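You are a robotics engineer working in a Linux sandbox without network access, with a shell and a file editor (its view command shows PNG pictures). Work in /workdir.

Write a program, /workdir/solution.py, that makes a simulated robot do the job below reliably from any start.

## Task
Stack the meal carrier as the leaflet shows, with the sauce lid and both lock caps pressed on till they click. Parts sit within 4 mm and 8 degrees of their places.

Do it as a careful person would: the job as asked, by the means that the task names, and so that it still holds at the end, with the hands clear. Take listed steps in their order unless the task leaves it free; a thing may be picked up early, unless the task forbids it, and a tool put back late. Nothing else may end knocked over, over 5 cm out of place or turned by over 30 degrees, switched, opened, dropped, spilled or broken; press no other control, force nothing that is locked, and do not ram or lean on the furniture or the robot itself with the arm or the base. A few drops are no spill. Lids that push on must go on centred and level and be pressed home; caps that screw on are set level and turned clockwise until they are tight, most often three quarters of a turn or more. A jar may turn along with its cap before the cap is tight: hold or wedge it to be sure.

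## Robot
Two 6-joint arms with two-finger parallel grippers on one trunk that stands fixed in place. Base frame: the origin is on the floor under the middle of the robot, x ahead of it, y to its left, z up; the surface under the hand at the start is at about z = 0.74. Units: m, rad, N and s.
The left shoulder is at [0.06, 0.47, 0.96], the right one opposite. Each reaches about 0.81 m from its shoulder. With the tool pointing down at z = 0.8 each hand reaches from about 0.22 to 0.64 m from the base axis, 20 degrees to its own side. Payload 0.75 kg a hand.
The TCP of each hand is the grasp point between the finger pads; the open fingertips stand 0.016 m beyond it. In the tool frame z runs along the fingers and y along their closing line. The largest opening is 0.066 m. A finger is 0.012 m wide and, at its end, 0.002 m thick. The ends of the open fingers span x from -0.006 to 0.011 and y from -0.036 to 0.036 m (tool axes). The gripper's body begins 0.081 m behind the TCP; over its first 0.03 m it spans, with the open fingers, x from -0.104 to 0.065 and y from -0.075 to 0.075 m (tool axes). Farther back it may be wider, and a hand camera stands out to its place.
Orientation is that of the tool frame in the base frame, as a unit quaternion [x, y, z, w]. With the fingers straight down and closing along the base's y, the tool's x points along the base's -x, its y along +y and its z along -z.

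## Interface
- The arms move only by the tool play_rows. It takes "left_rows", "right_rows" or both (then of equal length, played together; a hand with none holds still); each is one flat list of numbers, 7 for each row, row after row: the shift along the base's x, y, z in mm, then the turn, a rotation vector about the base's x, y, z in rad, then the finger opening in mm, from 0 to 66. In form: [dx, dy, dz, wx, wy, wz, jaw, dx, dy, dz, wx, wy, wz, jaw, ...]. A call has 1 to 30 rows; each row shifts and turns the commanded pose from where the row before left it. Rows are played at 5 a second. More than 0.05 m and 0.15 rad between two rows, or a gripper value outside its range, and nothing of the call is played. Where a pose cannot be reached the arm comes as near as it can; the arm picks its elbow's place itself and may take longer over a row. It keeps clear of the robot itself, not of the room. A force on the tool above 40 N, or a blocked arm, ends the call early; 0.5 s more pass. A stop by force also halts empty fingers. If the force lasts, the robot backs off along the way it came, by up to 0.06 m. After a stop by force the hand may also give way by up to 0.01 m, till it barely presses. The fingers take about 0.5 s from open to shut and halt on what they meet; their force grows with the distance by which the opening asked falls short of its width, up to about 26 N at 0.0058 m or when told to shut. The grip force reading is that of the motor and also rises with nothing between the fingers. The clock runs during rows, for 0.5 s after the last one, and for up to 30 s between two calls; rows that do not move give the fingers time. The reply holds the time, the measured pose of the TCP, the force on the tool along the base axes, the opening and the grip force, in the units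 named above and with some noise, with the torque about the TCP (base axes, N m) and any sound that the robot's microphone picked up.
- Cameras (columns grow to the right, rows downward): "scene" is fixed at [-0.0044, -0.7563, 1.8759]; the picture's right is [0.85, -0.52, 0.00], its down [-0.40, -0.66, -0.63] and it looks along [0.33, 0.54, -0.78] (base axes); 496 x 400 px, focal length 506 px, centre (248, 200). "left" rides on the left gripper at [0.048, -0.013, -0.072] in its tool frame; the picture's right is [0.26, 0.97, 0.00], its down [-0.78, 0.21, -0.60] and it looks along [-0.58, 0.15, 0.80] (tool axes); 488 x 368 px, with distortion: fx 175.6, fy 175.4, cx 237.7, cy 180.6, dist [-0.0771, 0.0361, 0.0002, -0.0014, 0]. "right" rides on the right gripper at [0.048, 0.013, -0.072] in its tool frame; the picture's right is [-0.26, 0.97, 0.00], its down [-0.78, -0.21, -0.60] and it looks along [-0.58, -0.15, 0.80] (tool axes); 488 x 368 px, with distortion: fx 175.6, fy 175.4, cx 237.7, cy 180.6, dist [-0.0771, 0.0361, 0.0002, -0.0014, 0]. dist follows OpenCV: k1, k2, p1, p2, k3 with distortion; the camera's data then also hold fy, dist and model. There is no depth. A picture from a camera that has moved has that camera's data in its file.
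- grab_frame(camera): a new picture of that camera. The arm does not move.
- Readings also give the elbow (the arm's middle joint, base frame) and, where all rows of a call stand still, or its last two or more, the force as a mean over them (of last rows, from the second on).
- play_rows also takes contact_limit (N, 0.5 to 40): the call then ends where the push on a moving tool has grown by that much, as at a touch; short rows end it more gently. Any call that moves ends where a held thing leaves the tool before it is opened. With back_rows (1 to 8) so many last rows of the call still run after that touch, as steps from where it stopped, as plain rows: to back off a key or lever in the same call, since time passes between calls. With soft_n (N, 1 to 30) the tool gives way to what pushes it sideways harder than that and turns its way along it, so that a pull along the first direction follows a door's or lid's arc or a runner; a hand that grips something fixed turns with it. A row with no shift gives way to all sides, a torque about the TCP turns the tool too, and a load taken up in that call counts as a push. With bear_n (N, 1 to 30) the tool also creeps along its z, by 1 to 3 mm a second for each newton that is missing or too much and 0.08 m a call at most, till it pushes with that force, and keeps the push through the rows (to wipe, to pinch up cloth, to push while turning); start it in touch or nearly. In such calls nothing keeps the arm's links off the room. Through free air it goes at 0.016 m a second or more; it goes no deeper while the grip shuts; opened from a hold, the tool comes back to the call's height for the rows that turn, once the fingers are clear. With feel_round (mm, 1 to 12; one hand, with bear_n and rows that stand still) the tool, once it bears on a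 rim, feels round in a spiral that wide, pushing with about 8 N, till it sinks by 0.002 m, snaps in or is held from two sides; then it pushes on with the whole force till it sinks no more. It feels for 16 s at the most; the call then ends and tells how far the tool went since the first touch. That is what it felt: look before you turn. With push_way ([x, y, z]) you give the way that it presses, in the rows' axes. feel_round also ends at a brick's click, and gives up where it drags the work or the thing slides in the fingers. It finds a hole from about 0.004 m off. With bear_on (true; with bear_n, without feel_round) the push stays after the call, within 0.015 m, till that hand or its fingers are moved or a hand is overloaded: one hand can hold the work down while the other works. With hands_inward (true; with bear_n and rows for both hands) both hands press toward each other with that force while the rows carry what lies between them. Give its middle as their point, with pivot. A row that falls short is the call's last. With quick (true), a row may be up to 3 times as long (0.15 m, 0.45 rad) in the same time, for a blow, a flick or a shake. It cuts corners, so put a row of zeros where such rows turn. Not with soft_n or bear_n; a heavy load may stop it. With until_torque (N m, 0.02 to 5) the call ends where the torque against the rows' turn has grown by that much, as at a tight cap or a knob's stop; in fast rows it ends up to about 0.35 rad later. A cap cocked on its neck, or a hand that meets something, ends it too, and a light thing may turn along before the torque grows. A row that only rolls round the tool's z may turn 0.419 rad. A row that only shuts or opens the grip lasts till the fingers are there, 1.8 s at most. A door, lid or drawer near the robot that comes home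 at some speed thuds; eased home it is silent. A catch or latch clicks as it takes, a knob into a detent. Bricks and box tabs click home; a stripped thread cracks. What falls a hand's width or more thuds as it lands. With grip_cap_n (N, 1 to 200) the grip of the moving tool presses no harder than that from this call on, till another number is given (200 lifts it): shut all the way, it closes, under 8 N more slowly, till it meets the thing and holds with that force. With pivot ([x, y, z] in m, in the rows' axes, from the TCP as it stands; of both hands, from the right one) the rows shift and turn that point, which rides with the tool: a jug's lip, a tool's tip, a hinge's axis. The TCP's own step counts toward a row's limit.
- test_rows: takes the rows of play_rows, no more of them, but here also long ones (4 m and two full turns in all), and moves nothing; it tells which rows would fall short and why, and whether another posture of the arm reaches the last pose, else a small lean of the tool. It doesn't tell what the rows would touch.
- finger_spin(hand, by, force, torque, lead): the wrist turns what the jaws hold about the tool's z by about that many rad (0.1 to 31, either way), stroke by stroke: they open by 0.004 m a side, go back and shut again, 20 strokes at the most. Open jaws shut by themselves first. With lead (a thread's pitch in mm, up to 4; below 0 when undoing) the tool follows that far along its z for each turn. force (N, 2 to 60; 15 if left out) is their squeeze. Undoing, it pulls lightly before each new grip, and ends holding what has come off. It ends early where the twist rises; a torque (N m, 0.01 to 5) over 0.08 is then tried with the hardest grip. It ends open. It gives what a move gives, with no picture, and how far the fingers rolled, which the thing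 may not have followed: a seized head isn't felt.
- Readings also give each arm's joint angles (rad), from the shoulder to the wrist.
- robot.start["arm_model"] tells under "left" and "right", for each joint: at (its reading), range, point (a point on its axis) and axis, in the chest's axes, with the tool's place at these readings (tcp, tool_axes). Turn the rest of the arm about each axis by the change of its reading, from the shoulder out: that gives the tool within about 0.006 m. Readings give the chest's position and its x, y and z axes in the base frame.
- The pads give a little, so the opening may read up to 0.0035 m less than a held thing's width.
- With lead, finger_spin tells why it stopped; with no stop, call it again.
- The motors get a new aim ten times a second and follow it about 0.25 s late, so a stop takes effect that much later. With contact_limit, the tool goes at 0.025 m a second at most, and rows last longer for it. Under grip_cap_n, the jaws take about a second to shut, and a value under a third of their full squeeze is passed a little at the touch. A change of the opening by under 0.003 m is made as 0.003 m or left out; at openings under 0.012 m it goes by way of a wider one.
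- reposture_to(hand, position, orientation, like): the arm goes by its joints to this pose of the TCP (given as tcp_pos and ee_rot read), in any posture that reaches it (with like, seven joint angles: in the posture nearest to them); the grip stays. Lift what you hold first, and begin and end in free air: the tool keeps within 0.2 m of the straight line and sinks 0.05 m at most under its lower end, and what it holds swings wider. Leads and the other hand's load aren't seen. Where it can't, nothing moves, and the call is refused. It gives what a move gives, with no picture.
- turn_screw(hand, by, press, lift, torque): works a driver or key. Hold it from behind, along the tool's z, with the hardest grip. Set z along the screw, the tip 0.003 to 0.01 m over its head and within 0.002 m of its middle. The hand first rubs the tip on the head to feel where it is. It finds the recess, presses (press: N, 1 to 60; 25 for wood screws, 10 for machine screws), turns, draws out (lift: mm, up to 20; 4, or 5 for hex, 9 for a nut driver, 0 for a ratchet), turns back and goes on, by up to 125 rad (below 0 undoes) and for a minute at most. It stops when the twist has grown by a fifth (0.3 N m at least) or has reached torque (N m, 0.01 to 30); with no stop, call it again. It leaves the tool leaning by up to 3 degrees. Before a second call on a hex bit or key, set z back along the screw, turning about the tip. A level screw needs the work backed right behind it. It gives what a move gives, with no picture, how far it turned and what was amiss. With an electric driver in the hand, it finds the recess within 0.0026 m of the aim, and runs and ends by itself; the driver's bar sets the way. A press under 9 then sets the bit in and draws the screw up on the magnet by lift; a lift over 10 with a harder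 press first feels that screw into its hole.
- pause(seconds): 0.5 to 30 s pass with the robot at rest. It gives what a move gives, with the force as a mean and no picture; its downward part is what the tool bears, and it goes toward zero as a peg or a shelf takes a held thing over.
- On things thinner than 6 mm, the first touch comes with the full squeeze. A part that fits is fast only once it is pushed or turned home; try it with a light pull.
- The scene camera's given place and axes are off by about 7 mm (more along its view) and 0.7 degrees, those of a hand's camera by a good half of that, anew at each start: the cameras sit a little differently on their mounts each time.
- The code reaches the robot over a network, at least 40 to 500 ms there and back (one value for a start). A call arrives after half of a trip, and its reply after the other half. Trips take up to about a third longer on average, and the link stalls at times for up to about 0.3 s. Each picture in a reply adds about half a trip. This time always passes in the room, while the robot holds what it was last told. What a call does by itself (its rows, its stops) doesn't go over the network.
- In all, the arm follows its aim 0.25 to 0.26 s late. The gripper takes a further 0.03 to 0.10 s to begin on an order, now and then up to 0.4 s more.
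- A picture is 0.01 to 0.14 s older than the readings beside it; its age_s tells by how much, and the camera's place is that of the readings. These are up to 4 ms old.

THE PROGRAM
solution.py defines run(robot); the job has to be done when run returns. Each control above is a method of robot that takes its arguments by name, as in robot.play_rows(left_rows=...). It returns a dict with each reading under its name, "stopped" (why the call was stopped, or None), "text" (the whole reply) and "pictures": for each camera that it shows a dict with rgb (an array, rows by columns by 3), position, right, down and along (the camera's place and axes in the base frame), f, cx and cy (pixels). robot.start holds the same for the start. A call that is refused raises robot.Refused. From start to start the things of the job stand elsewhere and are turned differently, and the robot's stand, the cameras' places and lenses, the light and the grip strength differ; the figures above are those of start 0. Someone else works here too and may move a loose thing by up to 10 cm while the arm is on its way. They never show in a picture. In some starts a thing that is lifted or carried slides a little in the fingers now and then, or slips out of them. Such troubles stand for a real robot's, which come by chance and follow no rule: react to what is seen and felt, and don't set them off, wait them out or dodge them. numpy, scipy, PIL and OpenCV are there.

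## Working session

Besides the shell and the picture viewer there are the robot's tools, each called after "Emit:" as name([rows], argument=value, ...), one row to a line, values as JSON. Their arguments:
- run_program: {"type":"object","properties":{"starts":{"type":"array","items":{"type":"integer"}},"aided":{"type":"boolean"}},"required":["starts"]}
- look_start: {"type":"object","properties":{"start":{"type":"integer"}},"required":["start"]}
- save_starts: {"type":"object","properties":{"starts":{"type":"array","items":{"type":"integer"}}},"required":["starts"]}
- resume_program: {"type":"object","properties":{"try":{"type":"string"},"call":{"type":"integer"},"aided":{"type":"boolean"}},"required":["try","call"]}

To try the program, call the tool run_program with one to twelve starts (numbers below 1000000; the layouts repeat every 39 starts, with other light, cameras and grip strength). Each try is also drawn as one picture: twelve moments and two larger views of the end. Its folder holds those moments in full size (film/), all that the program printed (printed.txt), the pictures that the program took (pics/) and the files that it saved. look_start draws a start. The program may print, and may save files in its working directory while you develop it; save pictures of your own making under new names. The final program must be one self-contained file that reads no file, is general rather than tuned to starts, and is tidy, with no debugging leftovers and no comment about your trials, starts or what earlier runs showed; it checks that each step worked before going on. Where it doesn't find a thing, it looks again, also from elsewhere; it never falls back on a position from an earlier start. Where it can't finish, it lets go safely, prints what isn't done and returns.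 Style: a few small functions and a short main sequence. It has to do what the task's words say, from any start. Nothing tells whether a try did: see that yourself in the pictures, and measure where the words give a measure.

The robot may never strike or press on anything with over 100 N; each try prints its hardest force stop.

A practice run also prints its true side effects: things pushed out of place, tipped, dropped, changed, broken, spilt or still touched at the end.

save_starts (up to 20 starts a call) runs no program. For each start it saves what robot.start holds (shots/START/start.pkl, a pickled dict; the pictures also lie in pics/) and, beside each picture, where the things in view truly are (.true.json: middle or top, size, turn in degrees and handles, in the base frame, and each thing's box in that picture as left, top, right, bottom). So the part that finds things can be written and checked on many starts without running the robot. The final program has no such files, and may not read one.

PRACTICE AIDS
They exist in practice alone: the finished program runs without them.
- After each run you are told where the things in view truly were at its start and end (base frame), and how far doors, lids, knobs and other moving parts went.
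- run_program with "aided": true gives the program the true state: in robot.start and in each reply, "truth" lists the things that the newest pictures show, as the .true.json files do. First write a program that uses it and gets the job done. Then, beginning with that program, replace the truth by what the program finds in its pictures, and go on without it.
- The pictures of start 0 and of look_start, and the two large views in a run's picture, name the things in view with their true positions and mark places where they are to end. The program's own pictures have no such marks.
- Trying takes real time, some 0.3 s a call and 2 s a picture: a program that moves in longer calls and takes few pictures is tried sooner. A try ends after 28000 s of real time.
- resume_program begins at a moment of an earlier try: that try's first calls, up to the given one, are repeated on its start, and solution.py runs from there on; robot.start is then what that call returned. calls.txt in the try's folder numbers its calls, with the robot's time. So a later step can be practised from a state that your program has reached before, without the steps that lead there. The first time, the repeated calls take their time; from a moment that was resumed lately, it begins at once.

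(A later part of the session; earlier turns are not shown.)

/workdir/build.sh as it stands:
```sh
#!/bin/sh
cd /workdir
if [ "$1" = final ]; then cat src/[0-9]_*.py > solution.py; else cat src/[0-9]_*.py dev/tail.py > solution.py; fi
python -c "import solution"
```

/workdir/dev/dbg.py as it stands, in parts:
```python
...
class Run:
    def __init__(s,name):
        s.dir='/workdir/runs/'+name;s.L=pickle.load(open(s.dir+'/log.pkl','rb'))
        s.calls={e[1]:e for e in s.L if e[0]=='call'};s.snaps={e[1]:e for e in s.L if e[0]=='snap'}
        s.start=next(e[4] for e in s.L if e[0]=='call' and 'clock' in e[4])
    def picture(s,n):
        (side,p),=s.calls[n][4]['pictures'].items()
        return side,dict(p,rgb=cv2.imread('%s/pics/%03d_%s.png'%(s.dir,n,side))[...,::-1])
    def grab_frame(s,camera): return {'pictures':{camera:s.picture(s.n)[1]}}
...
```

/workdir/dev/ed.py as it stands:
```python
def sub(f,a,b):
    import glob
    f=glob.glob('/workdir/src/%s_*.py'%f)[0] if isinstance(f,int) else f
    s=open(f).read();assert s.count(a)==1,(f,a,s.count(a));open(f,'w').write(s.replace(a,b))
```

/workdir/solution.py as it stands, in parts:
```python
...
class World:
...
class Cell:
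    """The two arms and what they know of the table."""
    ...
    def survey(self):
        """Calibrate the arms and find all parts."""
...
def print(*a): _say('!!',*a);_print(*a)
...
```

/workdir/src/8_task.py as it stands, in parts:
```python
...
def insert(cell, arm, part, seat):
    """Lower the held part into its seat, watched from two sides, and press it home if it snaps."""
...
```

```bash
cd /workdir; ls runs/020_start0 runs/020_start0/film; ls runs/020_start0/pics | wc -l; ls runs/020_start0/pics | tr '\n' ' '; head -50 runs/020_start0/calls.txt | cut -c1-150 | tail -14; ls -la --time-style=full-iso runs/020_start*/log.txt solution.py
```

```text
runs/020_start0:
calls.txt
film
film.png
log.pkl
log.txt
pics
printed.txt
solution.py

runs/020_start0/film:
00_0s.png
01_25s.png
02_55s.png
03_109s.png
04_143s.png
05_184s.png
06_229s.png
07_288s.png
08_360s.png
09_455s.png
10_565s.png
11_675s.png
204
000_left.json 000_left.png 000_right.json 000_right.png 000_scene.json 000_scene.png 007_left.json 007_left.png 010_left.json 010_left.png 012_left.json 012_left.png 015_left.json 015_left.png 018_left.json 018_left.png 020_left.json 020_left.png 023_left.json 023_left.png 025_left.json 025_left.png 029_right.json 029_right.png 031_right.json 031_right.png 034_right.json 034_right.png 036_right.json 036_right.png 039_right.json 039_right.png 041_right.json 041_right.png 044_right.json 044_right.png 046_right.json 046_right.png 051_left.json 051_left.png 053_left.json 053_left.png 071_left.json 071_left.png 073_left.json 073_left.png 076_left.json 076_left.png 078_left.json 078_left.png 081_left.json 081_left.png 083_left.json 083_left.png 101_left.json 101_left.png 103_left.json 103_left.png 106_left.json 106_left.png 108_left.json 108_left.png 115_left.json 115_left.png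 120_left.json 120_left.png 121_right.json 121_right.png 131_left.json 131_left.png 132_right.json 132_right.png 139_left.json 139_left.png 140_right.json 140_right.png 144_right.json 144_right.png 146_right.json 146_right.png 152_right.json 152_right.png 157_right.json 157_right.png 158_left.json 158_left.png 169_right.json 169_right.png 170_left.json 170_left.png 176_right.json 176_right.png 177_left.json 177_left.png 181_right.json 181_right.png 183_right.json 183_right.png 190_right.json 190_right.png 194_right.json 194_right.png 195_left.json 195_left.png 202_right.json 202_right.png 203_left.json 203_left.png 207_right.json 207_right.png 208_left.json 208_left.png 212_left.json 212_left.png 214_left.json 214_left.png 218_left.json 218_left.png 223_left.json 223_left.png 224_right.json 224_right.png 229_left.json 229_left.png 230_right.json 230_right.png 237_left.json 237_left.png 238_right.json 238_right.png 241_right.json 241_right.png 243_right.json 243_right.png 251_right.json 251_right.png 255_right.json 255_right.png 256_left.json 256_left.png 267_right.json 267_right.png 268_left.json 268_left.png 272_right.json 272_right.png 273_left.json 273_left.png 277_right.json 277_right.png 279_right.json 279_right.png 285_right.json 285_right.png 290_right.json 290_right.png 291_left.json 291_left.png 301_right.json 301_right.png 302_left.json 302_left.png 307_right.json 307_right.png 308_left.json 308_left.png 312_right.json 312_right.png 314_right.json 314_right.png 320_right.json 320_right.png 325_right.json 325_right.png 326_left.json 326_left.png 335_right.json 335_right.png 336_left.json 336_left.png 340_right.json 340_right.png 341_left.json 341_left.png 345_left.json 345_left.png 347_left.json 347_left.png 349_left.json 349_left.png 351_left.json 351_left.png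 353_left.json 353_left.png 355_left.json 355_left.png 357_left.json 357_left.png 360_left.json 360_left.png 362_left.json 362_left.png 364_left.json 364_left.png 37 66.2 s grab_frame
38 68.5 s play_rows
39 102.4 s play_rows
40 102.8 s grab_frame
41 107.0 s play_rows
42 107.3 s grab_frame
43 108.9 s play_rows
44 110.1 s play_rows
45 111.4 s play_rows
46 112.7 s play_rows
47 114.0 s play_rows
48 115.3 s play_rows
49 117.1 s play_rows
50 118.8 s play_rows
-rw-r--r-- 1 agent agent 17493 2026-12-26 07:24:07.144440462 +0000 runs/020_start0/log.txt
-rw-r--r-- 1 agent agent 14732 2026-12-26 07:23:25.804374650 +0000 runs/020_start11/log.txt
-rw-r--r-- 1 agent agent 22924 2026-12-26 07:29:27.801750509 +0000 runs/020_start23/log.txt
-rw-r--r-- 1 agent agent  3204 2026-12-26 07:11:57.193297411 +0000 runs/020_start7/log.txt
-rw-r--r-- 1 agent agent 76314 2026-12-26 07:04:00.482049730 +0000 solution.py
```

```bash
cd /workdir; python - <<'EOF'
import sys;sys.path.insert(0,'dev')
from ed import sub
sub('dev/dbg.py',"""        s.start=next(""","""        s.files=dict(zip([n for n,e in s.calls.items() if e[4].get('pictures')],[f for f in sorted(glob.glob(s.dir+'/pics/*.png'),key=lambda f:int(os.path.basename(f).split('_')[0])) if '/000_' not in f]))
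        s.start=next(""")
sub('dev/dbg.py',"""'%s/pics/%03d_%s.png'%(s.dir,n,side)""","s.files[n]")
EOF
python dev/dbg.py 020_start0:303,164,220 020_start11:123,263,276,281 020_start23:398,403
```

```text
020_start0 303 red pot 0.2832553689849481 (array([ 1. , -4.8,  0.2]), 0, 0)
020_start0 164 lid 0.21043811495695358 (array([-3.6, -6.4,  1.6]), 1, 1)
020_start0 220 sauce tub 0.13183312665015795 (array([-3.7, -6.5,  0.4]), 1, 0)
20_start11 123 divider 0.341864832379976 (array([-1.9, -5. , -0.2]), 0, 0)
20_start11 263 sauce lid 0.512460745965096 (array([-2.7, -6. , -3.7]), 15, 20)
20_start11 276 sauce lid 0.20165659578533202 (array([-2. , -0.9, -6.8]), 1, 23)
20_start11 281 sauce lid 0.24157694772921237 (array([-1.2, -0.9, -7.5]), 1, 22)
20_start23 398 lid 0.18818424288708588 (array([ 0.1, -2.7,  1.5]), 1, 1)
20_start23 403 lid 0.18469616447386594 (array([ 1. , -2.2,  0.8]), 1, 1)
```

View /workdir/v/dbg.png

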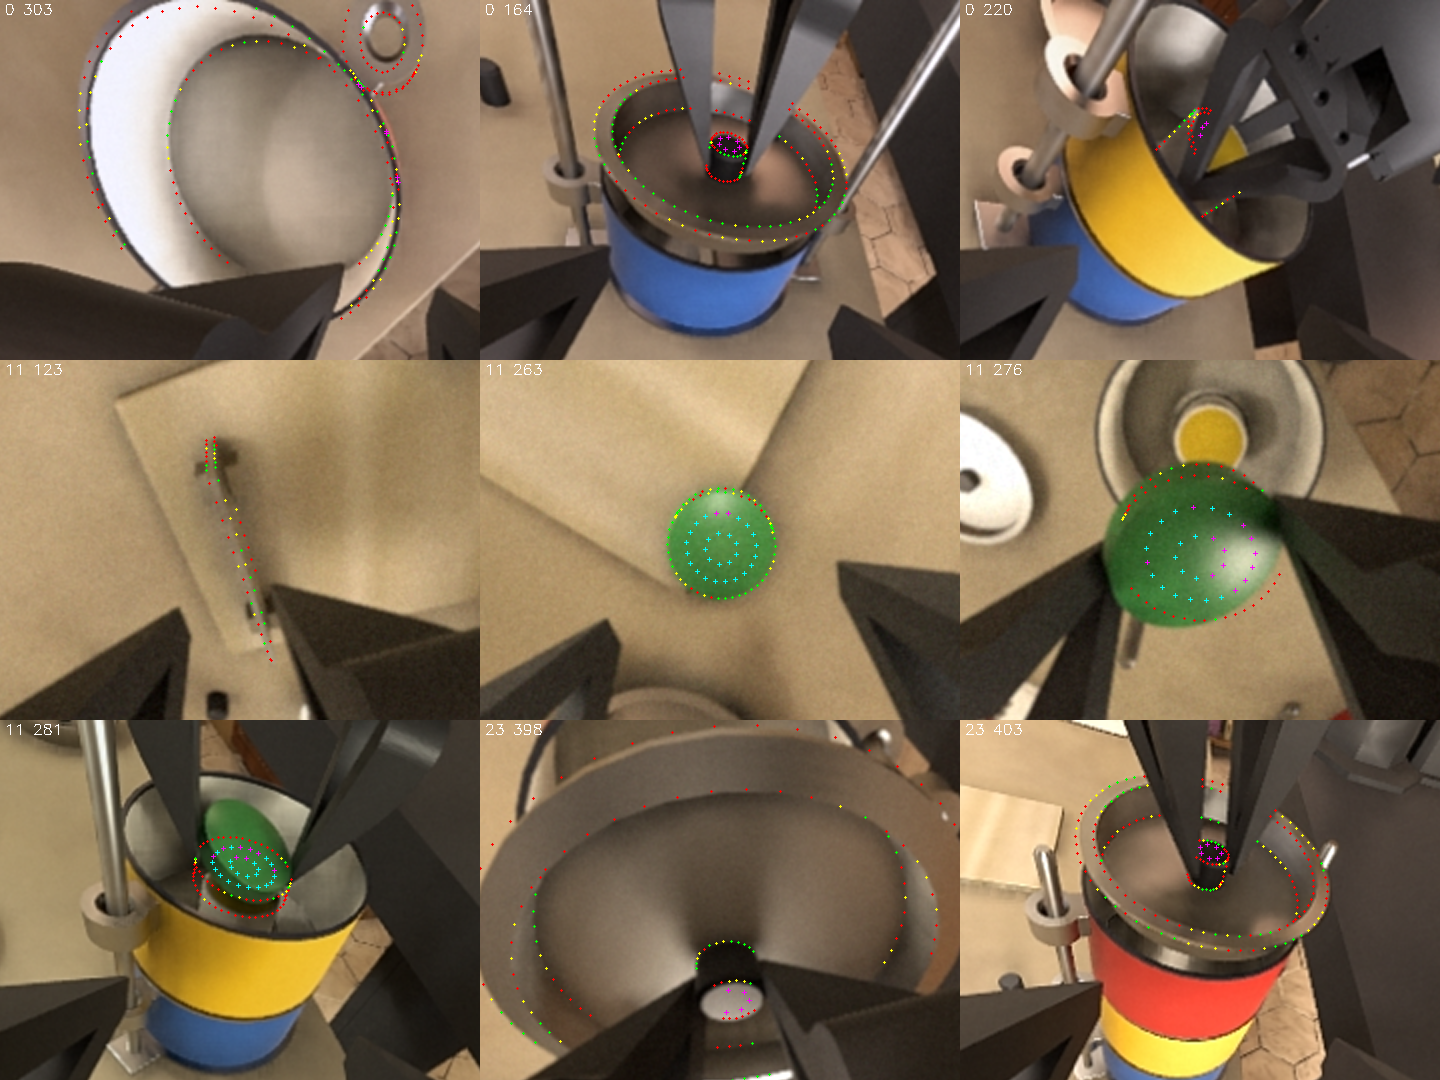

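```bash
cd /workdir; ./build.sh; cat >> solution.py <<'EOF'
World.calibrate=World.replay=Cell.spot=lambda *a,**k:None
def _run(robot):
    cell=Cell(robot);cell.survey()
EOF
python -c "
done={0,1,3,5,7,9,11,13,17,23,31,35}
r=[i+39 for i in range(39) if i not in done];print(r)"
```

```text
[41, 43, 45, 47, 49, 51, 53, 54, 55, 57, 58, 59, 60, 61, 63, 64, 65, 66, 67, 68, 69, 71, 72, 73, 75, 76, 77]
```

Emit:
run_program(starts=[41,43,45,47,49,51,53,54,55,57,58,59], aided=true)

```text
start 41: the program ran to its end; ended at 64 s after 38 calls; force stops 0; side effects: none; picture: runs/021_start41/film.png
truly, at the start (base frame, m): carrier frame middle [0.537, -0.059, 0.839], turned -175.0 degrees; blue carrier pot middle [0.348, 0.15, 0.767], turned 3.0 degrees; yellow carrier pot middle [0.542, 0.156, 0.767], turned 180.0 degrees; red carrier pot middle [0.426, 0.317, 0.767], turned 25.0 degrees; carrier lid middle [0.32, -0.232, 0.748], turned 26.0 degrees; carrier lid middle [0.49, -0.235, 0.748], turned -90.0 degrees; carrier lid middle [0.282, -0.411, 0.748], turned -96.0 degrees; pot divider middle [0.523, -0.437, 0.766], turned -92.0 degrees; sauce tub middle [0.677, -0.25, 0.754], turned 92.0 degrees; carrier handle middle [0.341, -0.039, 0.762], turned 126.0 degrees; sauce lid middle [0.597, -0.306, 0.745], turned 114.0 degrees; lock cap middle [0.519, -0.568, 0.75], turned -122.0 degrees; lock cap middle [0.522, -0.322, 0.75], turned 106.0 degrees; drying board middle [0.473, -0.435, 0.751], turned -92.0 degrees
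truly, at the end (base frame, m): carrier frame middle [0.537, -0.059, 0.839], turned -175.0 degrees; blue carrier pot middle [0.348, 0.15, 0.767], turned 3.0 degrees; yellow carrier pot middle [0.542, 0.156, 0.767], turned 180.0 degrees; red carrier pot middle [0.426, 0.317, 0.767], turned 25.0 degrees; carrier lid middle [0.32, -0.232, 0.748], turned 26.0 degrees; carrier lid middle [0.49, -0.235, 0.748], turned -90.0 degrees; carrier lid middle [0.282, -0.411, 0.748], turned -96.0 degrees; pot divider middle [0.523, -0.437, 0.766], turned -92.0 degrees; sauce tub middle [0.677, -0.25, 0.754], turned 92.0 degrees; carrier handle middle [0.341, -0.039, 0.762], turned 126.0 degrees; sauce lid middle [0.597, -0.306, 0.745], turned 114.0 degrees; lock cap middle [0.519, -0.568, 0.75], turned -122.0 degrees; lock cap middle [0.522, -0.322, 0.75], turned 106.0 degrees; drying board middle [0.473, -0.435, 0.751], turned -92.0 degrees; white pizza box lid flap middle [0.4, -0.725, 0.741], turned to 0.0 degrees (shut 90.0, open 0.0)
truly, parts that move: white pizza box lid flap turns from 90 (shut) to 0 (open) degrees: 0 at the start, 0 to 0 on the way, 0 at the end; white pizza box right lid wing turns from 90 (shut) to 0 (open) degrees: 0 at the start, 0 to 0 on the way, 0 at the end

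start 43: the program ran to its end; ended at 66 s after 38 calls; force stops 0; side effects: none; picture: runs/021_start43/film.png
truly, at the start (base frame, m): carrier frame middle [0.487, -0.078, 0.839], turned -74.0 degrees; blue carrier pot middle [0.333, 0.13, 0.767], turned -81.0 degrees; yellow carrier pot middle [0.554, 0.139, 0.767], turned -170.0 degrees; red carrier pot middle [0.4, 0.351, 0.767], turned 86.0 degrees; carrier lid middle [0.322, -0.232, 0.748], turned -88.0 degrees; carrier lid middle [0.464, -0.256, 0.748], turned -178.0 degrees; carrier lid middle [0.315, -0.397, 0.748], turned -92.0 degrees; pot divider middle [0.535, -0.41, 0.766], turned -90.0 degrees; sauce tub middle [0.7, -0.37, 0.754], turned -106.0 degrees; carrier handle middle [0.291, -0.07, 0.762], turned 114.0 degrees; sauce lid middle [0.58, -0.225, 0.745], turned 150.0 degrees; lock cap middle [0.62, -0.344, 0.75], turned 163.0 degrees; lock cap middle [0.349, -0.537, 0.75], turned -135.0 degrees; drying board middle [0.485, -0.41, 0.751], turned -90.0 degrees
truly, at the end (base frame, m): carrier frame middle [0.487, -0.078, 0.839], turned -74.0 degrees; blue carrier pot middle [0.333, 0.13, 0.767], turned -81.0 degrees; yellow carrier pot middle [0.554, 0.139, 0.767], turned -170.0 degrees; red carrier pot middle [0.4, 0.351, 0.767], turned 86.0 degrees; carrier lid middle [0.322, -0.232, 0.748], turned -88.0 degrees; carrier lid middle [0.464, -0.256, 0.748], turned -178.0 degrees; carrier lid middle [0.315, -0.397, 0.748], turned -92.0 degrees; pot divider middle [0.535, -0.41, 0.766], turned -90.0 degrees; sauce tub middle [0.7, -0.37, 0.754], turned -106.0 degrees; carrier handle middle [0.291, -0.07, 0.762], turned 114.0 degrees; sauce lid middle [0.58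, -0.225, 0.745], turned 150.0 degrees; lock cap middle [0.62, -0.344, 0.75], turned 163.0 degrees; lock cap middle [0.349, -0.537, 0.75], turned -135.0 degrees; drying board middle [0.485, -0.41, 0.751], turned -90.0 degrees; white pizza box lid flap middle [0.4, -0.725, 0.741], turned to 0.0 degrees (shut 90.0, open 0.0)
truly, parts that move: white pizza box lid flap turns from 90 (shut) to 0 (open) degrees: 0 at the start, 0 to 0 on the way, 0 at the end; white pizza box right lid wing turns from 90 (shut) to 0 (open) degrees: 0 at the start, 0 to 0 on the way, 0 at the end

start 45: the program ran to its end; ended at 58 s after 38 calls; force stops 0; side effects: none; picture: runs/021_start45/film.png
truly, at the start (base frame, m): carrier frame middle [0.497, -0.049, 0.839], turned -89.0 degrees; blue carrier pot middle [0.45, 0.163, 0.767], turned -95.0 degrees; yellow carrier pot middle [0.604, 0.178, 0.767], turned 85.0 degrees; red carrier pot middle [0.458, 0.362, 0.767], turned -11.0 degrees; carrier lid middle [0.355, -0.218, 0.748], turned -78.0 degrees; carrier lid middle [0.638, -0.036, 0.748], turned -179.0 degrees; carrier lid middle [0.334, -0.373, 0.748], turned -177.0 degrees; pot divider middle [0.664, -0.353, 0.766], turned -93.0 degrees; sauce tub middle [0.548, -0.484, 0.754], turned 134.0 degrees; carrier handle middle [0.331, 0.046, 0.762], turned 76.0 degrees; sauce lid middle [0.586, -0.187, 0.745], turned 31.0 degrees; lock cap middle [0.481, -0.312, 0.75], turned -100.0 degrees; lock cap middle [0.461, -0.371, 0.75], turned 125.0 degrees; drying board middle [0.614, -0.35, 0.751], turned -93.0 degrees
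truly, at the end (base frame, m): carrier frame middle [0.497, -0.049, 0.839], turned -89.0 degrees; blue carrier pot middle [0.45, 0.163, 0.767], turned -95.0 degrees; yellow carrier pot middle [0.604, 0.178, 0.767], turned 85.0 degrees; red carrier pot middle [0.458, 0.362, 0.767], turned -11.0 degrees; carrier lid middle [0.355, -0.218, 0.748], turned -78.0 degrees; carrier lid middle [0.638, -0.036, 0.748], turned -179.0 degrees; carrier lid middle [0.334, -0.373, 0.748], turned -177.0 degrees; pot divider middle [0.664, -0.353, 0.766], turned -93.0 degrees; sauce tub middle [0.548, -0.484, 0.754], turned 134.0 degrees; carrier handle middle [0.331, 0.046, 0.762], turned 76.0 degrees; sauce lid middle [0.586, -0.187, 0.745], turned 31.0 degrees; lock cap middle [0.481, -0.312, 0.75], turned -100.0 degrees; lock cap middle [0.461, -0.371, 0.75], turned 125.0 degrees; white pizza box lid flap middle [0.45, -0.675, 0.741], turned to 0.0 degrees (shut 90.0, open 0.0)
truly, parts that move: white pizza box lid flap turns from 90 (shut) to 0 (open) degrees: 0 at the start, 0 to 0 on the way, 0 at the end; white pizza box right lid wing turns from 90 (shut) to 0 (open) degrees: 0 at the start, 0 to 0 on the way, 0 at the end

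start 47: the program ran to its end; ended at 64 s after 38 calls; force stops 0; side effects: none; picture: runs/021_start47/film.png
truly, at the start (base frame, m): carrier frame middle [0.485, -0.087, 0.839], turned -88.0 degrees; blue carrier pot middle [0.312, 0.136, 0.767], turned 87.0 degrees; yellow carrier pot middle [0.516, 0.09, 0.767], turned 9.0 degrees; red carrier pot middle [0.525, 0.302, 0.767], turned 0.0 degrees; carrier lid middle [0.302, -0.224, 0.748], turned -89.0 degrees; carrier lid middle [0.561, -0.26, 0.748], turned 178.0 degrees; carrier lid middle [0.298, -0.371, 0.748], turned -93.0 degrees; pot divider middle [0.535, -0.41, 0.766], turned -90.0 degrees; sauce tub middle [0.482, -0.428, 0.763], turned 18.0 degrees; carrier handle middle [0.362, -0.051, 0.762], turned -72.0 degrees; sauce lid middle [0.336, -0.52, 0.745], turned 140.0 degrees; lock cap middle [0.458, -0.527, 0.75], turned 41.0 degrees; lock cap middle [0.695, -0.286, 0.75], turned -151.0 degrees; drying board middle [0.485, -0.41, 0.751], turned -90.0 degrees; meal carrier leaflet middle [0.744, -0.04, 0.873], turned -90.0 degrees
truly, at the end (base frame, m): carrier frame middle [0.485, -0.087, 0.839], turned -88.0 degrees; blue carrier pot middle [0.312, 0.136, 0.767], turned 87.0 degrees; yellow carrier pot middle [0.516, 0.09, 0.767], turned 9.0 degrees; red carrier pot middle [0.525, 0.302, 0.767], turned 0.0 degrees; carrier lid middle [0.302, -0.224, 0.748], turned -89.0 degrees; carrier lid middle [0.561, -0.26, 0.748], turned 178.0 degrees; carrier lid middle [0.298, -0.371, 0.748], turned -93.0 degrees; pot divider middle [0.535, -0.41, 0.766], turned -90.0 degrees; sauce tub middle [0.482, -0.428, 0.763], turned 18.0 degrees; carrier handle middle [0.362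, -0.051, 0.762], turned -72.0 degrees; sauce lid middle [0.336, -0.52, 0.745], turned 140.0 degrees; lock cap middle [0.458, -0.527, 0.75], turned 41.0 degrees; lock cap middle [0.695, -0.286, 0.75], turned -151.0 degrees; drying board middle [0.485, -0.41, 0.751], turned -90.0 degrees; white pizza box lid flap middle [0.4, -0.725, 0.741], turned to 0.0 degrees (shut 90.0, open 0.0)
truly, parts that move: white pizza box lid flap turns from 90 (shut) to 0 (open) degrees: 0 at the start, 0 to 0 on the way, 0 at the end; white pizza box right lid wing turns from 90 (shut) to 0 (open) degrees: 0 at the start, 0 to 0 on the way, 0 at the end

start 49: the program ran to its end; ended at 55 s after 38 calls; force stops 0; side effects: none; picture: runs/021_start49/film.png
truly, at the start (base frame, m): carrier frame middle [0.612, 0.103, 0.839], turned -78.0 degrees; blue carrier pot middle [0.341, 0.276, 0.767], turned -94.0 degrees; yellow carrier pot middle [0.58, 0.29, 0.767], turned -175.0 degrees; red carrier pot middle [0.46, 0.497, 0.767], turned 51.0 degrees; carrier lid middle [0.344, -0.096, 0.748], turned -87.0 degrees; carrier lid middle [0.577, -0.068, 0.748], turned -90.0 degrees; carrier lid middle [0.355, -0.24, 0.748], turned -90.0 degrees; pot divider middle [0.576, -0.243, 0.766], turned -94.0 degrees; sauce tub middle [0.685, -0.114, 0.754], turned 128.0 degrees; carrier handle middle [0.408, 0.085, 0.762], turned 85.0 degrees; sauce lid middle [0.685, -0.186, 0.745], turned 84.0 degrees; lock cap middle [0.59, -0.343, 0.75], turned -53.0 degrees; lock cap middle [0.356, -0.37, 0.75], turned 84.0 degrees; white pizza box left lid wing middle [0.354, -0.672, 0.741], turned to 0.0 degrees (shut 90.0, open 0.0); white pizza box left back ear middle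 [0.344, -0.782, 0.741], turned to 0.0 degrees (shut 90.0, open 0.0); white pizza box lid middle [0.45, -0.676, 0.741], turned to 0.0 degrees (shut 90.0, open 0.0)
truly, at the end (base frame, m): carrier frame middle [0.612, 0.103, 0.839], turned -78.0 degrees; blue carrier pot middle [0.341, 0.276, 0.767], turned -94.0 degrees; yellow carrier pot middle [0.58, 0.29, 0.767], turned -175.0 degrees; red carrier pot middle [0.46, 0.497, 0.767], turned 51.0 degrees; carrier lid middle [0.344, -0.096, 0.748], turned -87.0 degrees; carrier lid middle [0.577, -0.068, 0.748], turned -90.0 degrees; carrier lid middle [0.355, -0.24, 0.748], turned -90.0 degrees; pot divider middle [0.576, -0.243, 0.766], turned -94.0 degrees; sauce tub middle [0.685, -0.114, 0.754], turned 128.0 degrees; carrier handle middle [0.408, 0.085, 0.762], turned 85.0 degrees; sauce lid middle [0.685, -0.186, 0.745], turned 84.0 degrees; lock cap middle [0.59, -0.343, 0.75], turned -53.0 degrees; lock cap middle [0.356, -0.37, 0.75], turned 84.0 degrees; white pizza box lid flap middle [0.45, -0.575, 0.741], turned to 0.0 degrees (shut 90.0, open 0.0); white pizza box left lid wing middle [0.354, -0.672, 0.741], turned to 0.0 degrees (shut 90.0, open 0.0); white pizza box lid middle [0.45, -0.676, 0.741], turned to 0.0 degrees (shut 90.0, open 0.0)
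truly, parts that move: white pizza box left lid wing turns from 90 (shut) to 0 (open) degrees: 0 at the start, 0 to 0 on the way, 0 at the end; white pizza box left back ear turns from 90 (shut) to 0 (open) degrees: 0 at the start, 0 to 0 on the way, 0 at the end; white pizza box lid turns from 90 (shut) to 0 (open) degrees: 0 at the start, 0 to 0 on the way, 0 at the end; white pizza box lid flap turns from 90 (shut) to 0 (open) degrees: 0 at the start, 0 to 0 on the way, 0 at the end; white pizza box right lid wing turns from 90 (shut) to 0 (open) degrees: 0 at the start, 0 to 0 on the way, 0 at the end

start 51: the program ran to its end; ended at 61 s after 38 calls; force stops 0; side effects: none; picture: runs/021_start51/film.png
truly, at the start (base frame, m): carrier frame middle [0.546, 0.045, 0.839], turned -170.0 degrees; blue carrier pot middle [0.373, 0.24, 0.767], turned -87.0 degrees; yellow carrier pot middle [0.518, 0.226, 0.767], turned 95.0 degrees; red carrier pot middle [0.551, 0.422, 0.767], turned -157.0 degrees; carrier lid middle [0.334, -0.14, 0.748], turned -86.0 degrees; carrier lid middle [0.516, -0.123, 0.748], turned -77.0 degrees; carrier lid middle [0.362, -0.292, 0.748], turned -88.0 degrees; pot divider middle [0.582, -0.313, 0.766], turned -85.0 degrees; sauce tub middle [0.702, -0.236, 0.754], turned 131.0 degrees; carrier handle middle [0.319, 0.037, 0.762], turned 92.0 degrees; sauce lid middle [0.333, -0.424, 0.745], turned -41.0 degrees; lock cap middle [0.407, 0.043, 0.75], turned -67.0 degrees; lock cap middle [0.631, -0.113, 0.75], turned -58.0 degrees
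truly, at the end (base frame, m): carrier frame middle [0.546, 0.045, 0.839], turned -170.0 degrees; blue carrier pot middle [0.373, 0.24, 0.767], turned -87.0 degrees; yellow carrier pot middle [0.518, 0.226, 0.767], turned 95.0 degrees; red carrier pot middle [0.551, 0.422, 0.767], turned -157.0 degrees; carrier lid middle [0.334, -0.14, 0.748], turned -86.0 degrees; carrier lid middle [0.516, -0.123, 0.748], turned -77.0 degrees; carrier lid middle [0.362, -0.292, 0.748], turned -88.0 degrees; pot divider middle [0.582, -0.313, 0.766], turned -85.0 degrees; sauce tub middle [0.702, -0.236, 0.754], turned 131.0 degrees; carrier handle middle [0.319, 0.037, 0.762], turned 92.0 degrees; sauce lid middle [0.333, -0.424, 0.745], turned -41.0 degrees; lock cap middle [0.407, 0.043, 0.75], turned -67.0 degrees; white pizza box lid flap middle [0.45, -0.625, 0.741], turned to 0.0 degrees (shut 90.0, open 0.0); drying board middle [0.532, -0.317, 0.751], turned -85.0 degrees; white pizza box left lid wing middle [0.354, -0.722, 0.741], turned to 0.0 degrees (shut 90.0, open 0.0)
truly, parts that move: white pizza box lid flap turns from 90 (shut) to 0 (open) degrees: 0 at the start, 0 to 0 on the way, 0 at the end; white pizza box left lid wing turns from 90 (shut) to 0 (open) degrees: 0 at the start, 0 to 0 on the way, 0 at the end; white pizza box lid turns from 90 (shut) to 0 (open) degrees: 0 at the start, 0 to 0 on the way, 0 at the end; white pizza box right lid wing turns from 90 (shut) to 0 (open) degrees: 0 at the start, 0 to 0 on the way, 0 at the end

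start 53: the program ran to its end; ended at 64 s after 38 calls; force stops 0; side effects: none; picture: runs/021_start53/film.png
truly, at the start (base frame, m): carrier frame middle [0.565, 0.062, 0.839], turned 179.0 degrees; blue carrier pot middle [0.345, 0.218, 0.767], turned 76.0 degrees; yellow carrier pot middle [0.54, 0.274, 0.767], turned -104.0 degrees; red carrier pot middle [0.354, 0.43, 0.767], turned -126.0 degrees; carrier lid middle [0.314, -0.132, 0.748], turned -101.0 degrees; carrier lid middle [0.55, -0.102, 0.748], turned -17.0 degrees; carrier lid middle [0.299, -0.33, 0.748], turned -72.0 degrees; pot divider middle [0.535, -0.31, 0.766], turned -90.0 degrees; sauce tub middle [0.615, -0.233, 0.754], turned -12.0 degrees; carrier handle middle [0.384, 0.025, 0.762], turned -135.0 degrees; sauce lid middle [0.455, -0.464, 0.745], turned 142.0 degrees; lock cap middle [0.284, 0.014, 0.75], turned 79.0 degrees; lock cap middle [0.408, -0.396, 0.75], turned 22.0 degrees; drying board middle [0.485, -0.31, 0.751], turned -90.0 degrees; meal carrier leaflet middle [0.765, 0.013, 0.873], turned -89.0 degrees
truly, at the end (base frame, m): carrier frame middle [0.565, 0.062, 0.839], turned 179.0 degrees; blue carrier pot middle [0.345, 0.218, 0.767], turned 76.0 degrees; yellow carrier pot middle [0.54, 0.274, 0.767], turned -104.0 degrees; red carrier pot middle [0.354, 0.43, 0.767], turned -126.0 degrees; carrier lid middle [0.314, -0.132, 0.748], turned -101.0 degrees; carrier lid middle [0.55, -0.102, 0.748], turned -17.0 degrees; carrier lid middle [0.299, -0.33, 0.748], turned -72.0 degrees; pot divider middle [0.535, -0.31, 0.766], turned -90.0 degrees; sauce tub middle [0.615, -0.233, 0.754], turned -12.0 degrees; carrier handle middle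 [0.384, 0.025, 0.762], turned -135.0 degrees; sauce lid middle [0.455, -0.464, 0.745], turned 142.0 degrees; lock cap middle [0.284, 0.014, 0.75], turned 79.0 degrees; lock cap middle [0.408, -0.396, 0.75], turned 22.0 degrees; white pizza box lid flap middle [0.4, -0.625, 0.741], turned to 0.0 degrees (shut 90.0, open 0.0); drying board middle [0.485, -0.31, 0.751], turned -90.0 degrees; white pizza box left lid wing middle [0.304, -0.722, 0.741], turned to 0.0 degrees (shut 90.0, open 0.0)
truly, parts that move: white pizza box lid flap turns from 90 (shut) to 0 (open) degrees: 0 at the start, 0 to 0 on the way, 0 at the end; white pizza box left lid wing turns from 90 (shut) to 0 (open) degrees: 0 at the start, 0 to 0 on the way, 0 at the end; white pizza box right lid wing turns from 90 (shut) to 0 (open) degrees: 0 at the start, 0 to 0 on the way, 0 at the end; white pizza box lid turns from 90 (shut) to 0 (open) degrees: 0 at the start, 0 to 0 on the way, 0 at the end

start 54: the program ran to its end; ended at 71 s after 38 calls; force stops 0; side effects: none; picture: runs/021_start54/film.png
truly, at the start (base frame, m): carrier frame middle [0.52, -0.065, 0.839], turned -30.0 degrees; blue carrier pot middle [0.411, 0.143, 0.767], turned -99.0 degrees; yellow carrier pot middle [0.638, 0.146, 0.767], turned -94.0 degrees; red carrier pot middle [0.454, 0.337, 0.767], turned 19.0 degrees; carrier lid middle [0.344, -0.255, 0.748], turned -90.0 degrees; carrier lid middle [0.536, -0.236, 0.748], turned -89.0 degrees; carrier lid middle [0.364, -0.425, 0.748], turned -89.0 degrees; pot divider middle [0.581, -0.394, 0.766], turned -92.0 degrees; sauce tub middle [0.58, -0.534, 0.754], turned -86.0 degrees; carrier handle middle [0.383, -0.057, 0.762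], turned -95.0 degrees; sauce lid middle [0.743, -0.301, 0.745], turned -72.0 degrees; lock cap middle [0.679, -0.211, 0.75], turned 35.0 degrees; lock cap middle [0.47, -0.464, 0.759], turned -46.0 degrees; drying board middle [0.531, -0.393, 0.751], turned -92.0 degrees; white pizza box lid flap middle [0.45, -0.725, 0.741], turned to 0.0 degrees (shut 90.0, open 0.0)
truly, at the end (base frame, m): carrier frame middle [0.52, -0.065, 0.839], turned -30.0 degrees; blue carrier pot middle [0.411, 0.143, 0.767], turned -99.0 degrees; yellow carrier pot middle [0.638, 0.146, 0.767], turned -94.0 degrees; red carrier pot middle [0.454, 0.337, 0.767], turned 19.0 degrees; carrier lid middle [0.344, -0.255, 0.748], turned -90.0 degrees; carrier lid middle [0.536, -0.236, 0.748], turned -89.0 degrees; carrier lid middle [0.364, -0.425, 0.748], turned -89.0 degrees; pot divider middle [0.581, -0.394, 0.766], turned -92.0 degrees; sauce tub middle [0.58, -0.534, 0.754], turned -86.0 degrees; carrier handle middle [0.383, -0.057, 0.762], turned -95.0 degrees; sauce lid middle [0.743, -0.301, 0.745], turned -72.0 degrees; lock cap middle [0.679, -0.211, 0.75], turned 35.0 degrees; lock cap middle [0.47, -0.464, 0.759], turned -46.0 degrees; drying board middle [0.531, -0.393, 0.751], turned -92.0 degrees; white pizza box lid flap middle [0.45, -0.725, 0.741], turned to 0.0 degrees (shut 90.0, open 0.0)
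truly, parts that move: white pizza box lid flap turns from 90 (shut) to 0 (open) degrees: 0 at the start, 0 to 0 on the way, 0 at the end

start 55: the program ran to its end; ended at 54 s after 38 calls; force stops 0; side effects: none; picture: runs/021_start55/film.png
truly, at the start (base frame, m): carrier frame middle [0.51, -0.004, 0.839], turned -90.0 degrees; blue carrier pot middle [0.395, 0.187, 0.767], turned -91.0 degrees; yellow carrier pot middle [0.572, 0.162, 0.767], turned 173.0 degrees; red carrier pot middle [0.381, 0.38, 0.767], turned 179.0 degrees; carrier lid middle [0.367, -0.186, 0.748], turned -108.0 degrees; carrier lid middle [0.551, -0.191, 0.748], turned -60.0 degrees; carrier lid middle [0.338, -0.378, 0.748], turned -97.0 degrees; pot divider middle [0.585, -0.36, 0.766], turned -90.0 degrees; sauce tub middle [0.671, -0.179, 0.754], turned -168.0 degrees; carrier handle middle [0.344, -0.008, 0.762], turned 132.0 degrees; sauce lid middle [0.415, -0.499, 0.745], turned 63.0 degrees; lock cap middle [0.477, -0.363, 0.759], turned 157.0 degrees; lock cap middle [0.539, -0.387, 0.759], turned 129.0 degrees; drying board middle [0.535, -0.36, 0.751], turned -90.0 degrees
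truly, at the end (base frame, m): carrier frame middle [0.51, -0.004, 0.839], turned -90.0 degrees; blue carrier pot middle [0.395, 0.187, 0.767], turned -91.0 degrees; yellow carrier pot middle [0.572, 0.162, 0.767], turned 173.0 degrees; red carrier pot middle [0.381, 0.38, 0.767], turned 179.0 degrees; carrier lid middle [0.367, -0.186, 0.748], turned -108.0 degrees; carrier lid middle [0.551, -0.191, 0.748], turned -60.0 degrees; carrier lid middle [0.338, -0.378, 0.748], turned -97.0 degrees; pot divider middle [0.585, -0.36, 0.766], turned -90.0 degrees; sauce tub middle [0.671, -0.179, 0.754], turned -168.0 degrees; carrier handle middle [0.344, -0.008, 0.762], turned 132.0 degrees; sauce lid middle [0.415, -0.499, 0.745], turned 63.0 degrees; lock cap middle [0.477, -0.363, 0.759], turned 157.0 degrees; lock cap middle [0.539, -0.387, 0.759], turned 129.0 degrees; drying board middle [0.535, -0.36, 0.751], turned -90.0 degrees; white pizza box lid flap middle [0.45, -0.675, 0.741], turned to 0.0 degrees (shut 90.0, open 0.0)
truly, parts that move: white pizza box lid flap turns from 90 (shut) to 0 (open) degrees: 0 at the start, 0 to 0 on the way, 0 at the end; white pizza box right lid wing turns from 90 (shut) to 0 (open) degrees: 0 at the start, 0 to 0 on the way, 0 at the end

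start 57: the program ran to its end; ended at 67 s after 38 calls; force stops 0; side effects: none; picture: runs/021_start57/film.png
truly, at the start (base frame, m): carrier frame middle [0.376, 0.038, 0.839], turned -83.0 degrees; blue carrier pot middle [0.26, 0.384, 0.767], turned -98.0 degrees; yellow carrier pot middle [0.523, 0.268, 0.767], turned -91.0 degrees; red carrier pot middle [0.522, 0.459, 0.767], turned -173.0 degrees; carrier lid middle [0.246, -0.126, 0.748], turned -89.0 degrees; carrier lid middle [0.469, -0.143, 0.748], turned -84.0 degrees; carrier lid middle [0.287, -0.322, 0.748], turned -89.0 degrees; pot divider middle [0.52, -0.349, 0.766], turned -89.0 degrees; sauce tub middle [0.489, 0.082, 0.754], turned 144.0 degrees; carrier handle middle [0.352, 0.237, 0.762], turned -4.0 degrees; sauce lid middle [0.316, -0.467, 0.745], turned -64.0 degrees; lock cap middle [0.549, -0.327, 0.759], turned -55.0 degrees; lock cap middle [0.658, -0.142, 0.75], turned 119.0 degrees; drying board middle [0.47, -0.35, 0.751], turned -89.0 degrees; meal carrier leaflet middle [0.708, 0.131, 0.873], turned -86.0 degrees
truly, at the end (base frame, m): carrier frame middle [0.376, 0.038, 0.839], turned -83.0 degrees; blue carrier pot middle [0.26, 0.384, 0.767], turned -98.0 degrees; yellow carrier pot middle [0.523, 0.268, 0.767], turned -91.0 degrees; red carrier pot middle [0.522, 0.459, 0.767], turned -173.0 degrees; carrier lid middle [0.246, -0.126, 0.748], turned -89.0 degrees; carrier lid middle [0.469, -0.143, 0.748], turned -84.0 degrees; carrier lid middle [0.287, -0.322, 0.748], turned -89.0 degrees; pot divider middle [0.52, -0.349, 0.766], turned -89.0 degrees; sauce tub middle [0.489, 0.082, 0.754], turned 144.0 degrees; carrier handle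 middle [0.352, 0.237, 0.762], turned -4.0 degrees; sauce lid middle [0.316, -0.467, 0.745], turned -64.0 degrees; lock cap middle [0.549, -0.327, 0.759], turned -55.0 degrees; drying board middle [0.47, -0.35, 0.751], turned -89.0 degrees; white pizza box lid flap middle [0.35, -0.625, 0.741], turned to 0.0 degrees (shut 90.0, open 0.0); white pizza box left lid wing middle [0.254, -0.722, 0.741], turned to 0.0 degrees (shut 90.0, open 0.0); white pizza box lid middle [0.35, -0.725, 0.741], turned to 0.0 degrees (shut 90.0, open 0.0)
truly, parts that move: white pizza box lid flap turns from 90 (shut) to 0 (open) degrees: 0 at the start, 0 to 0 on the way, 0 at the end; white pizza box lid turns from 90 (shut) to 0 (open) degrees: 0 at the start, 0 to 0 on the way, 0 at the end; white pizza box left lid wing turns from 90 (shut) to 0 (open) degrees: 0 at the start, 0 to 0 on the way, 0 at the end; white pizza box right lid wing turns from 90 (shut) to 0 (open) degrees: 0 at the start, 0 to 0 on the way, 0 at the end

start 58: the program ran to its end; ended at 53 s after 38 calls; force stops 0; side effects: none; picture: runs/021_start58/film.png
truly, at the start (base frame, m): carrier frame middle [0.596, -0.117, 0.839], turned 74.0 degrees; blue carrier pot middle [0.34, 0.079, 0.767], turned -82.0 degrees; yellow carrier pot middle [0.533, 0.087, 0.767], turned -87.0 degrees; red carrier pot middle [0.57, 0.311, 0.767], turned 149.0 degrees; carrier lid middle [0.349, -0.291, 0.748], turned -95.0 degrees; carrier lid middle [0.546, -0.302, 0.748], turned -170.0 degrees; carrier lid middle [0.366, -0.436, 0.748], turned -89.0 degrees; pot divider middle [0.585, -0.46, 0.766], turned -90.0 degrees; sauce tub middle [0.723, -0.421, 0.754], turned -105.0 degrees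; carrier handle middle [0.319, -0.122, 0.762], turned -74.0 degrees; sauce lid middle [0.387, -0.586, 0.745], turned 153.0 degrees; lock cap middle [0.391, -0.073, 0.75], turned -101.0 degrees; lock cap middle [0.552, -0.513, 0.759], turned 101.0 degrees; drying board middle [0.535, -0.46, 0.751], turned -90.0 degrees
truly, at the end (base frame, m): carrier frame middle [0.596, -0.117, 0.839], turned 74.0 degrees; blue carrier pot middle [0.34, 0.079, 0.767], turned -82.0 degrees; yellow carrier pot middle [0.533, 0.087, 0.767], turned -87.0 degrees; red carrier pot middle [0.57, 0.311, 0.767], turned 149.0 degrees; carrier lid middle [0.349, -0.291, 0.748], turned -95.0 degrees; carrier lid middle [0.546, -0.302, 0.748], turned -170.0 degrees; carrier lid middle [0.366, -0.436, 0.748], turned -89.0 degrees; pot divider middle [0.585, -0.46, 0.766], turned -90.0 degrees; sauce tub middle [0.723, -0.421, 0.754], turned -105.0 degrees; carrier handle middle [0.319, -0.122, 0.762], turned -74.0 degrees; sauce lid middle [0.387, -0.586, 0.745], turned 153.0 degrees; lock cap middle [0.391, -0.073, 0.75], turned -101.0 degrees; lock cap middle [0.552, -0.513, 0.759], turned 101.0 degrees; drying board middle [0.535, -0.46, 0.751], turned -90.0 degrees
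truly, parts that move: white pizza box lid flap turns from 90 (shut) to 0 (open) degrees: 0 at the start, 0 to 0 on the way, 0 at the end

start 59: the program ran to its end; ended at 53 s after 38 calls; force stops 0; side effects: none; picture: runs/021_start59/film.png
truly, at the start (base frame, m): carrier frame middle [0.51, -0.01, 0.839], turned -90.0 degrees; blue carrier pot middle [0.358, 0.103, 0.767], turned -81.0 degrees; yellow carrier pot middle [0.584, 0.199, 0.767], turned 91.0 degrees; red carrier pot middle [0.408, 0.32, 0.767], turned -36.0 degrees; carrier lid middle [0.355, -0.185, 0.748], turned -90.0 degrees; carrier lid middle [0.566, -0.181, 0.748], turned 15.0 degrees; carrier lid middle [0.355, -0.332, 0.748], turned -97.0 degrees; pot divider middle [0.639, -0.345, 0.766], turned -89.0 degrees; sauce tub middle [0.398, -0.455, 0.754], turned 23.0 degrees; carrier handle middle [0.355, -0.055, 0.762], turned -151.0 degrees; sauce lid middle [0.587, -0.339, 0.754], turned -104.0 degrees; lock cap middle [0.736, -0.388, 0.75], turned 141.0 degrees; lock cap middle [0.461, -0.128, 0.75], turned 79.0 degrees; drying board middle [0.589, -0.345, 0.751], turned -89.0 degrees
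truly, at the end (base frame, m): carrier frame middle [0.51, -0.01, 0.839], turned -90.0 degrees; blue carrier pot middle [0.358, 0.103, 0.767], turned -81.0 degrees; yellow carrier pot middle [0.584, 0.199, 0.767], turned 91.0 degrees; red carrier pot middle [0.408, 0.32, 0.767], turned -36.0 degrees; carrier lid middle [0.355, -0.185, 0.748], turned -90.0 degrees; carrier lid middle [0.566, -0.181, 0.748], turned 15.0 degrees; carrier lid middle [0.355, -0.332, 0.748], turned -97.0 degrees; pot divider middle [0.639, -0.345, 0.766], turned -89.0 degrees; sauce tub middle [0.398, -0.455, 0.754], turned 23.0 degrees; carrier handle middle [0.355, -0.055, 0.762], turned -151.0 degrees; sauce lid middle [0.587, -0.339, 0.754], turned -104.0 degrees; lock cap middle [0.736, -0.388, 0.75], turned 141.0 degrees; lock cap middle [0.461, -0.128, 0.75], turned 79.0 degrees; white pizza box lid flap middle [0.45, -0.675, 0.741], turned to 0.0 degrees (shut 90.0, open 0.0); drying board middle [0.589, -0.345, 0.751], turned -89.0 degrees
truly, parts that move: white pizza box lid flap turns from 90 (shut) to 0 (open) degrees: 0 at the start, 0 to 0 on the way, 0 at the end; white pizza box right lid wing turns from 90 (shut) to 0 (open) degrees: 0 at the start, 0 to 0 on the way, 0 at the end
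```

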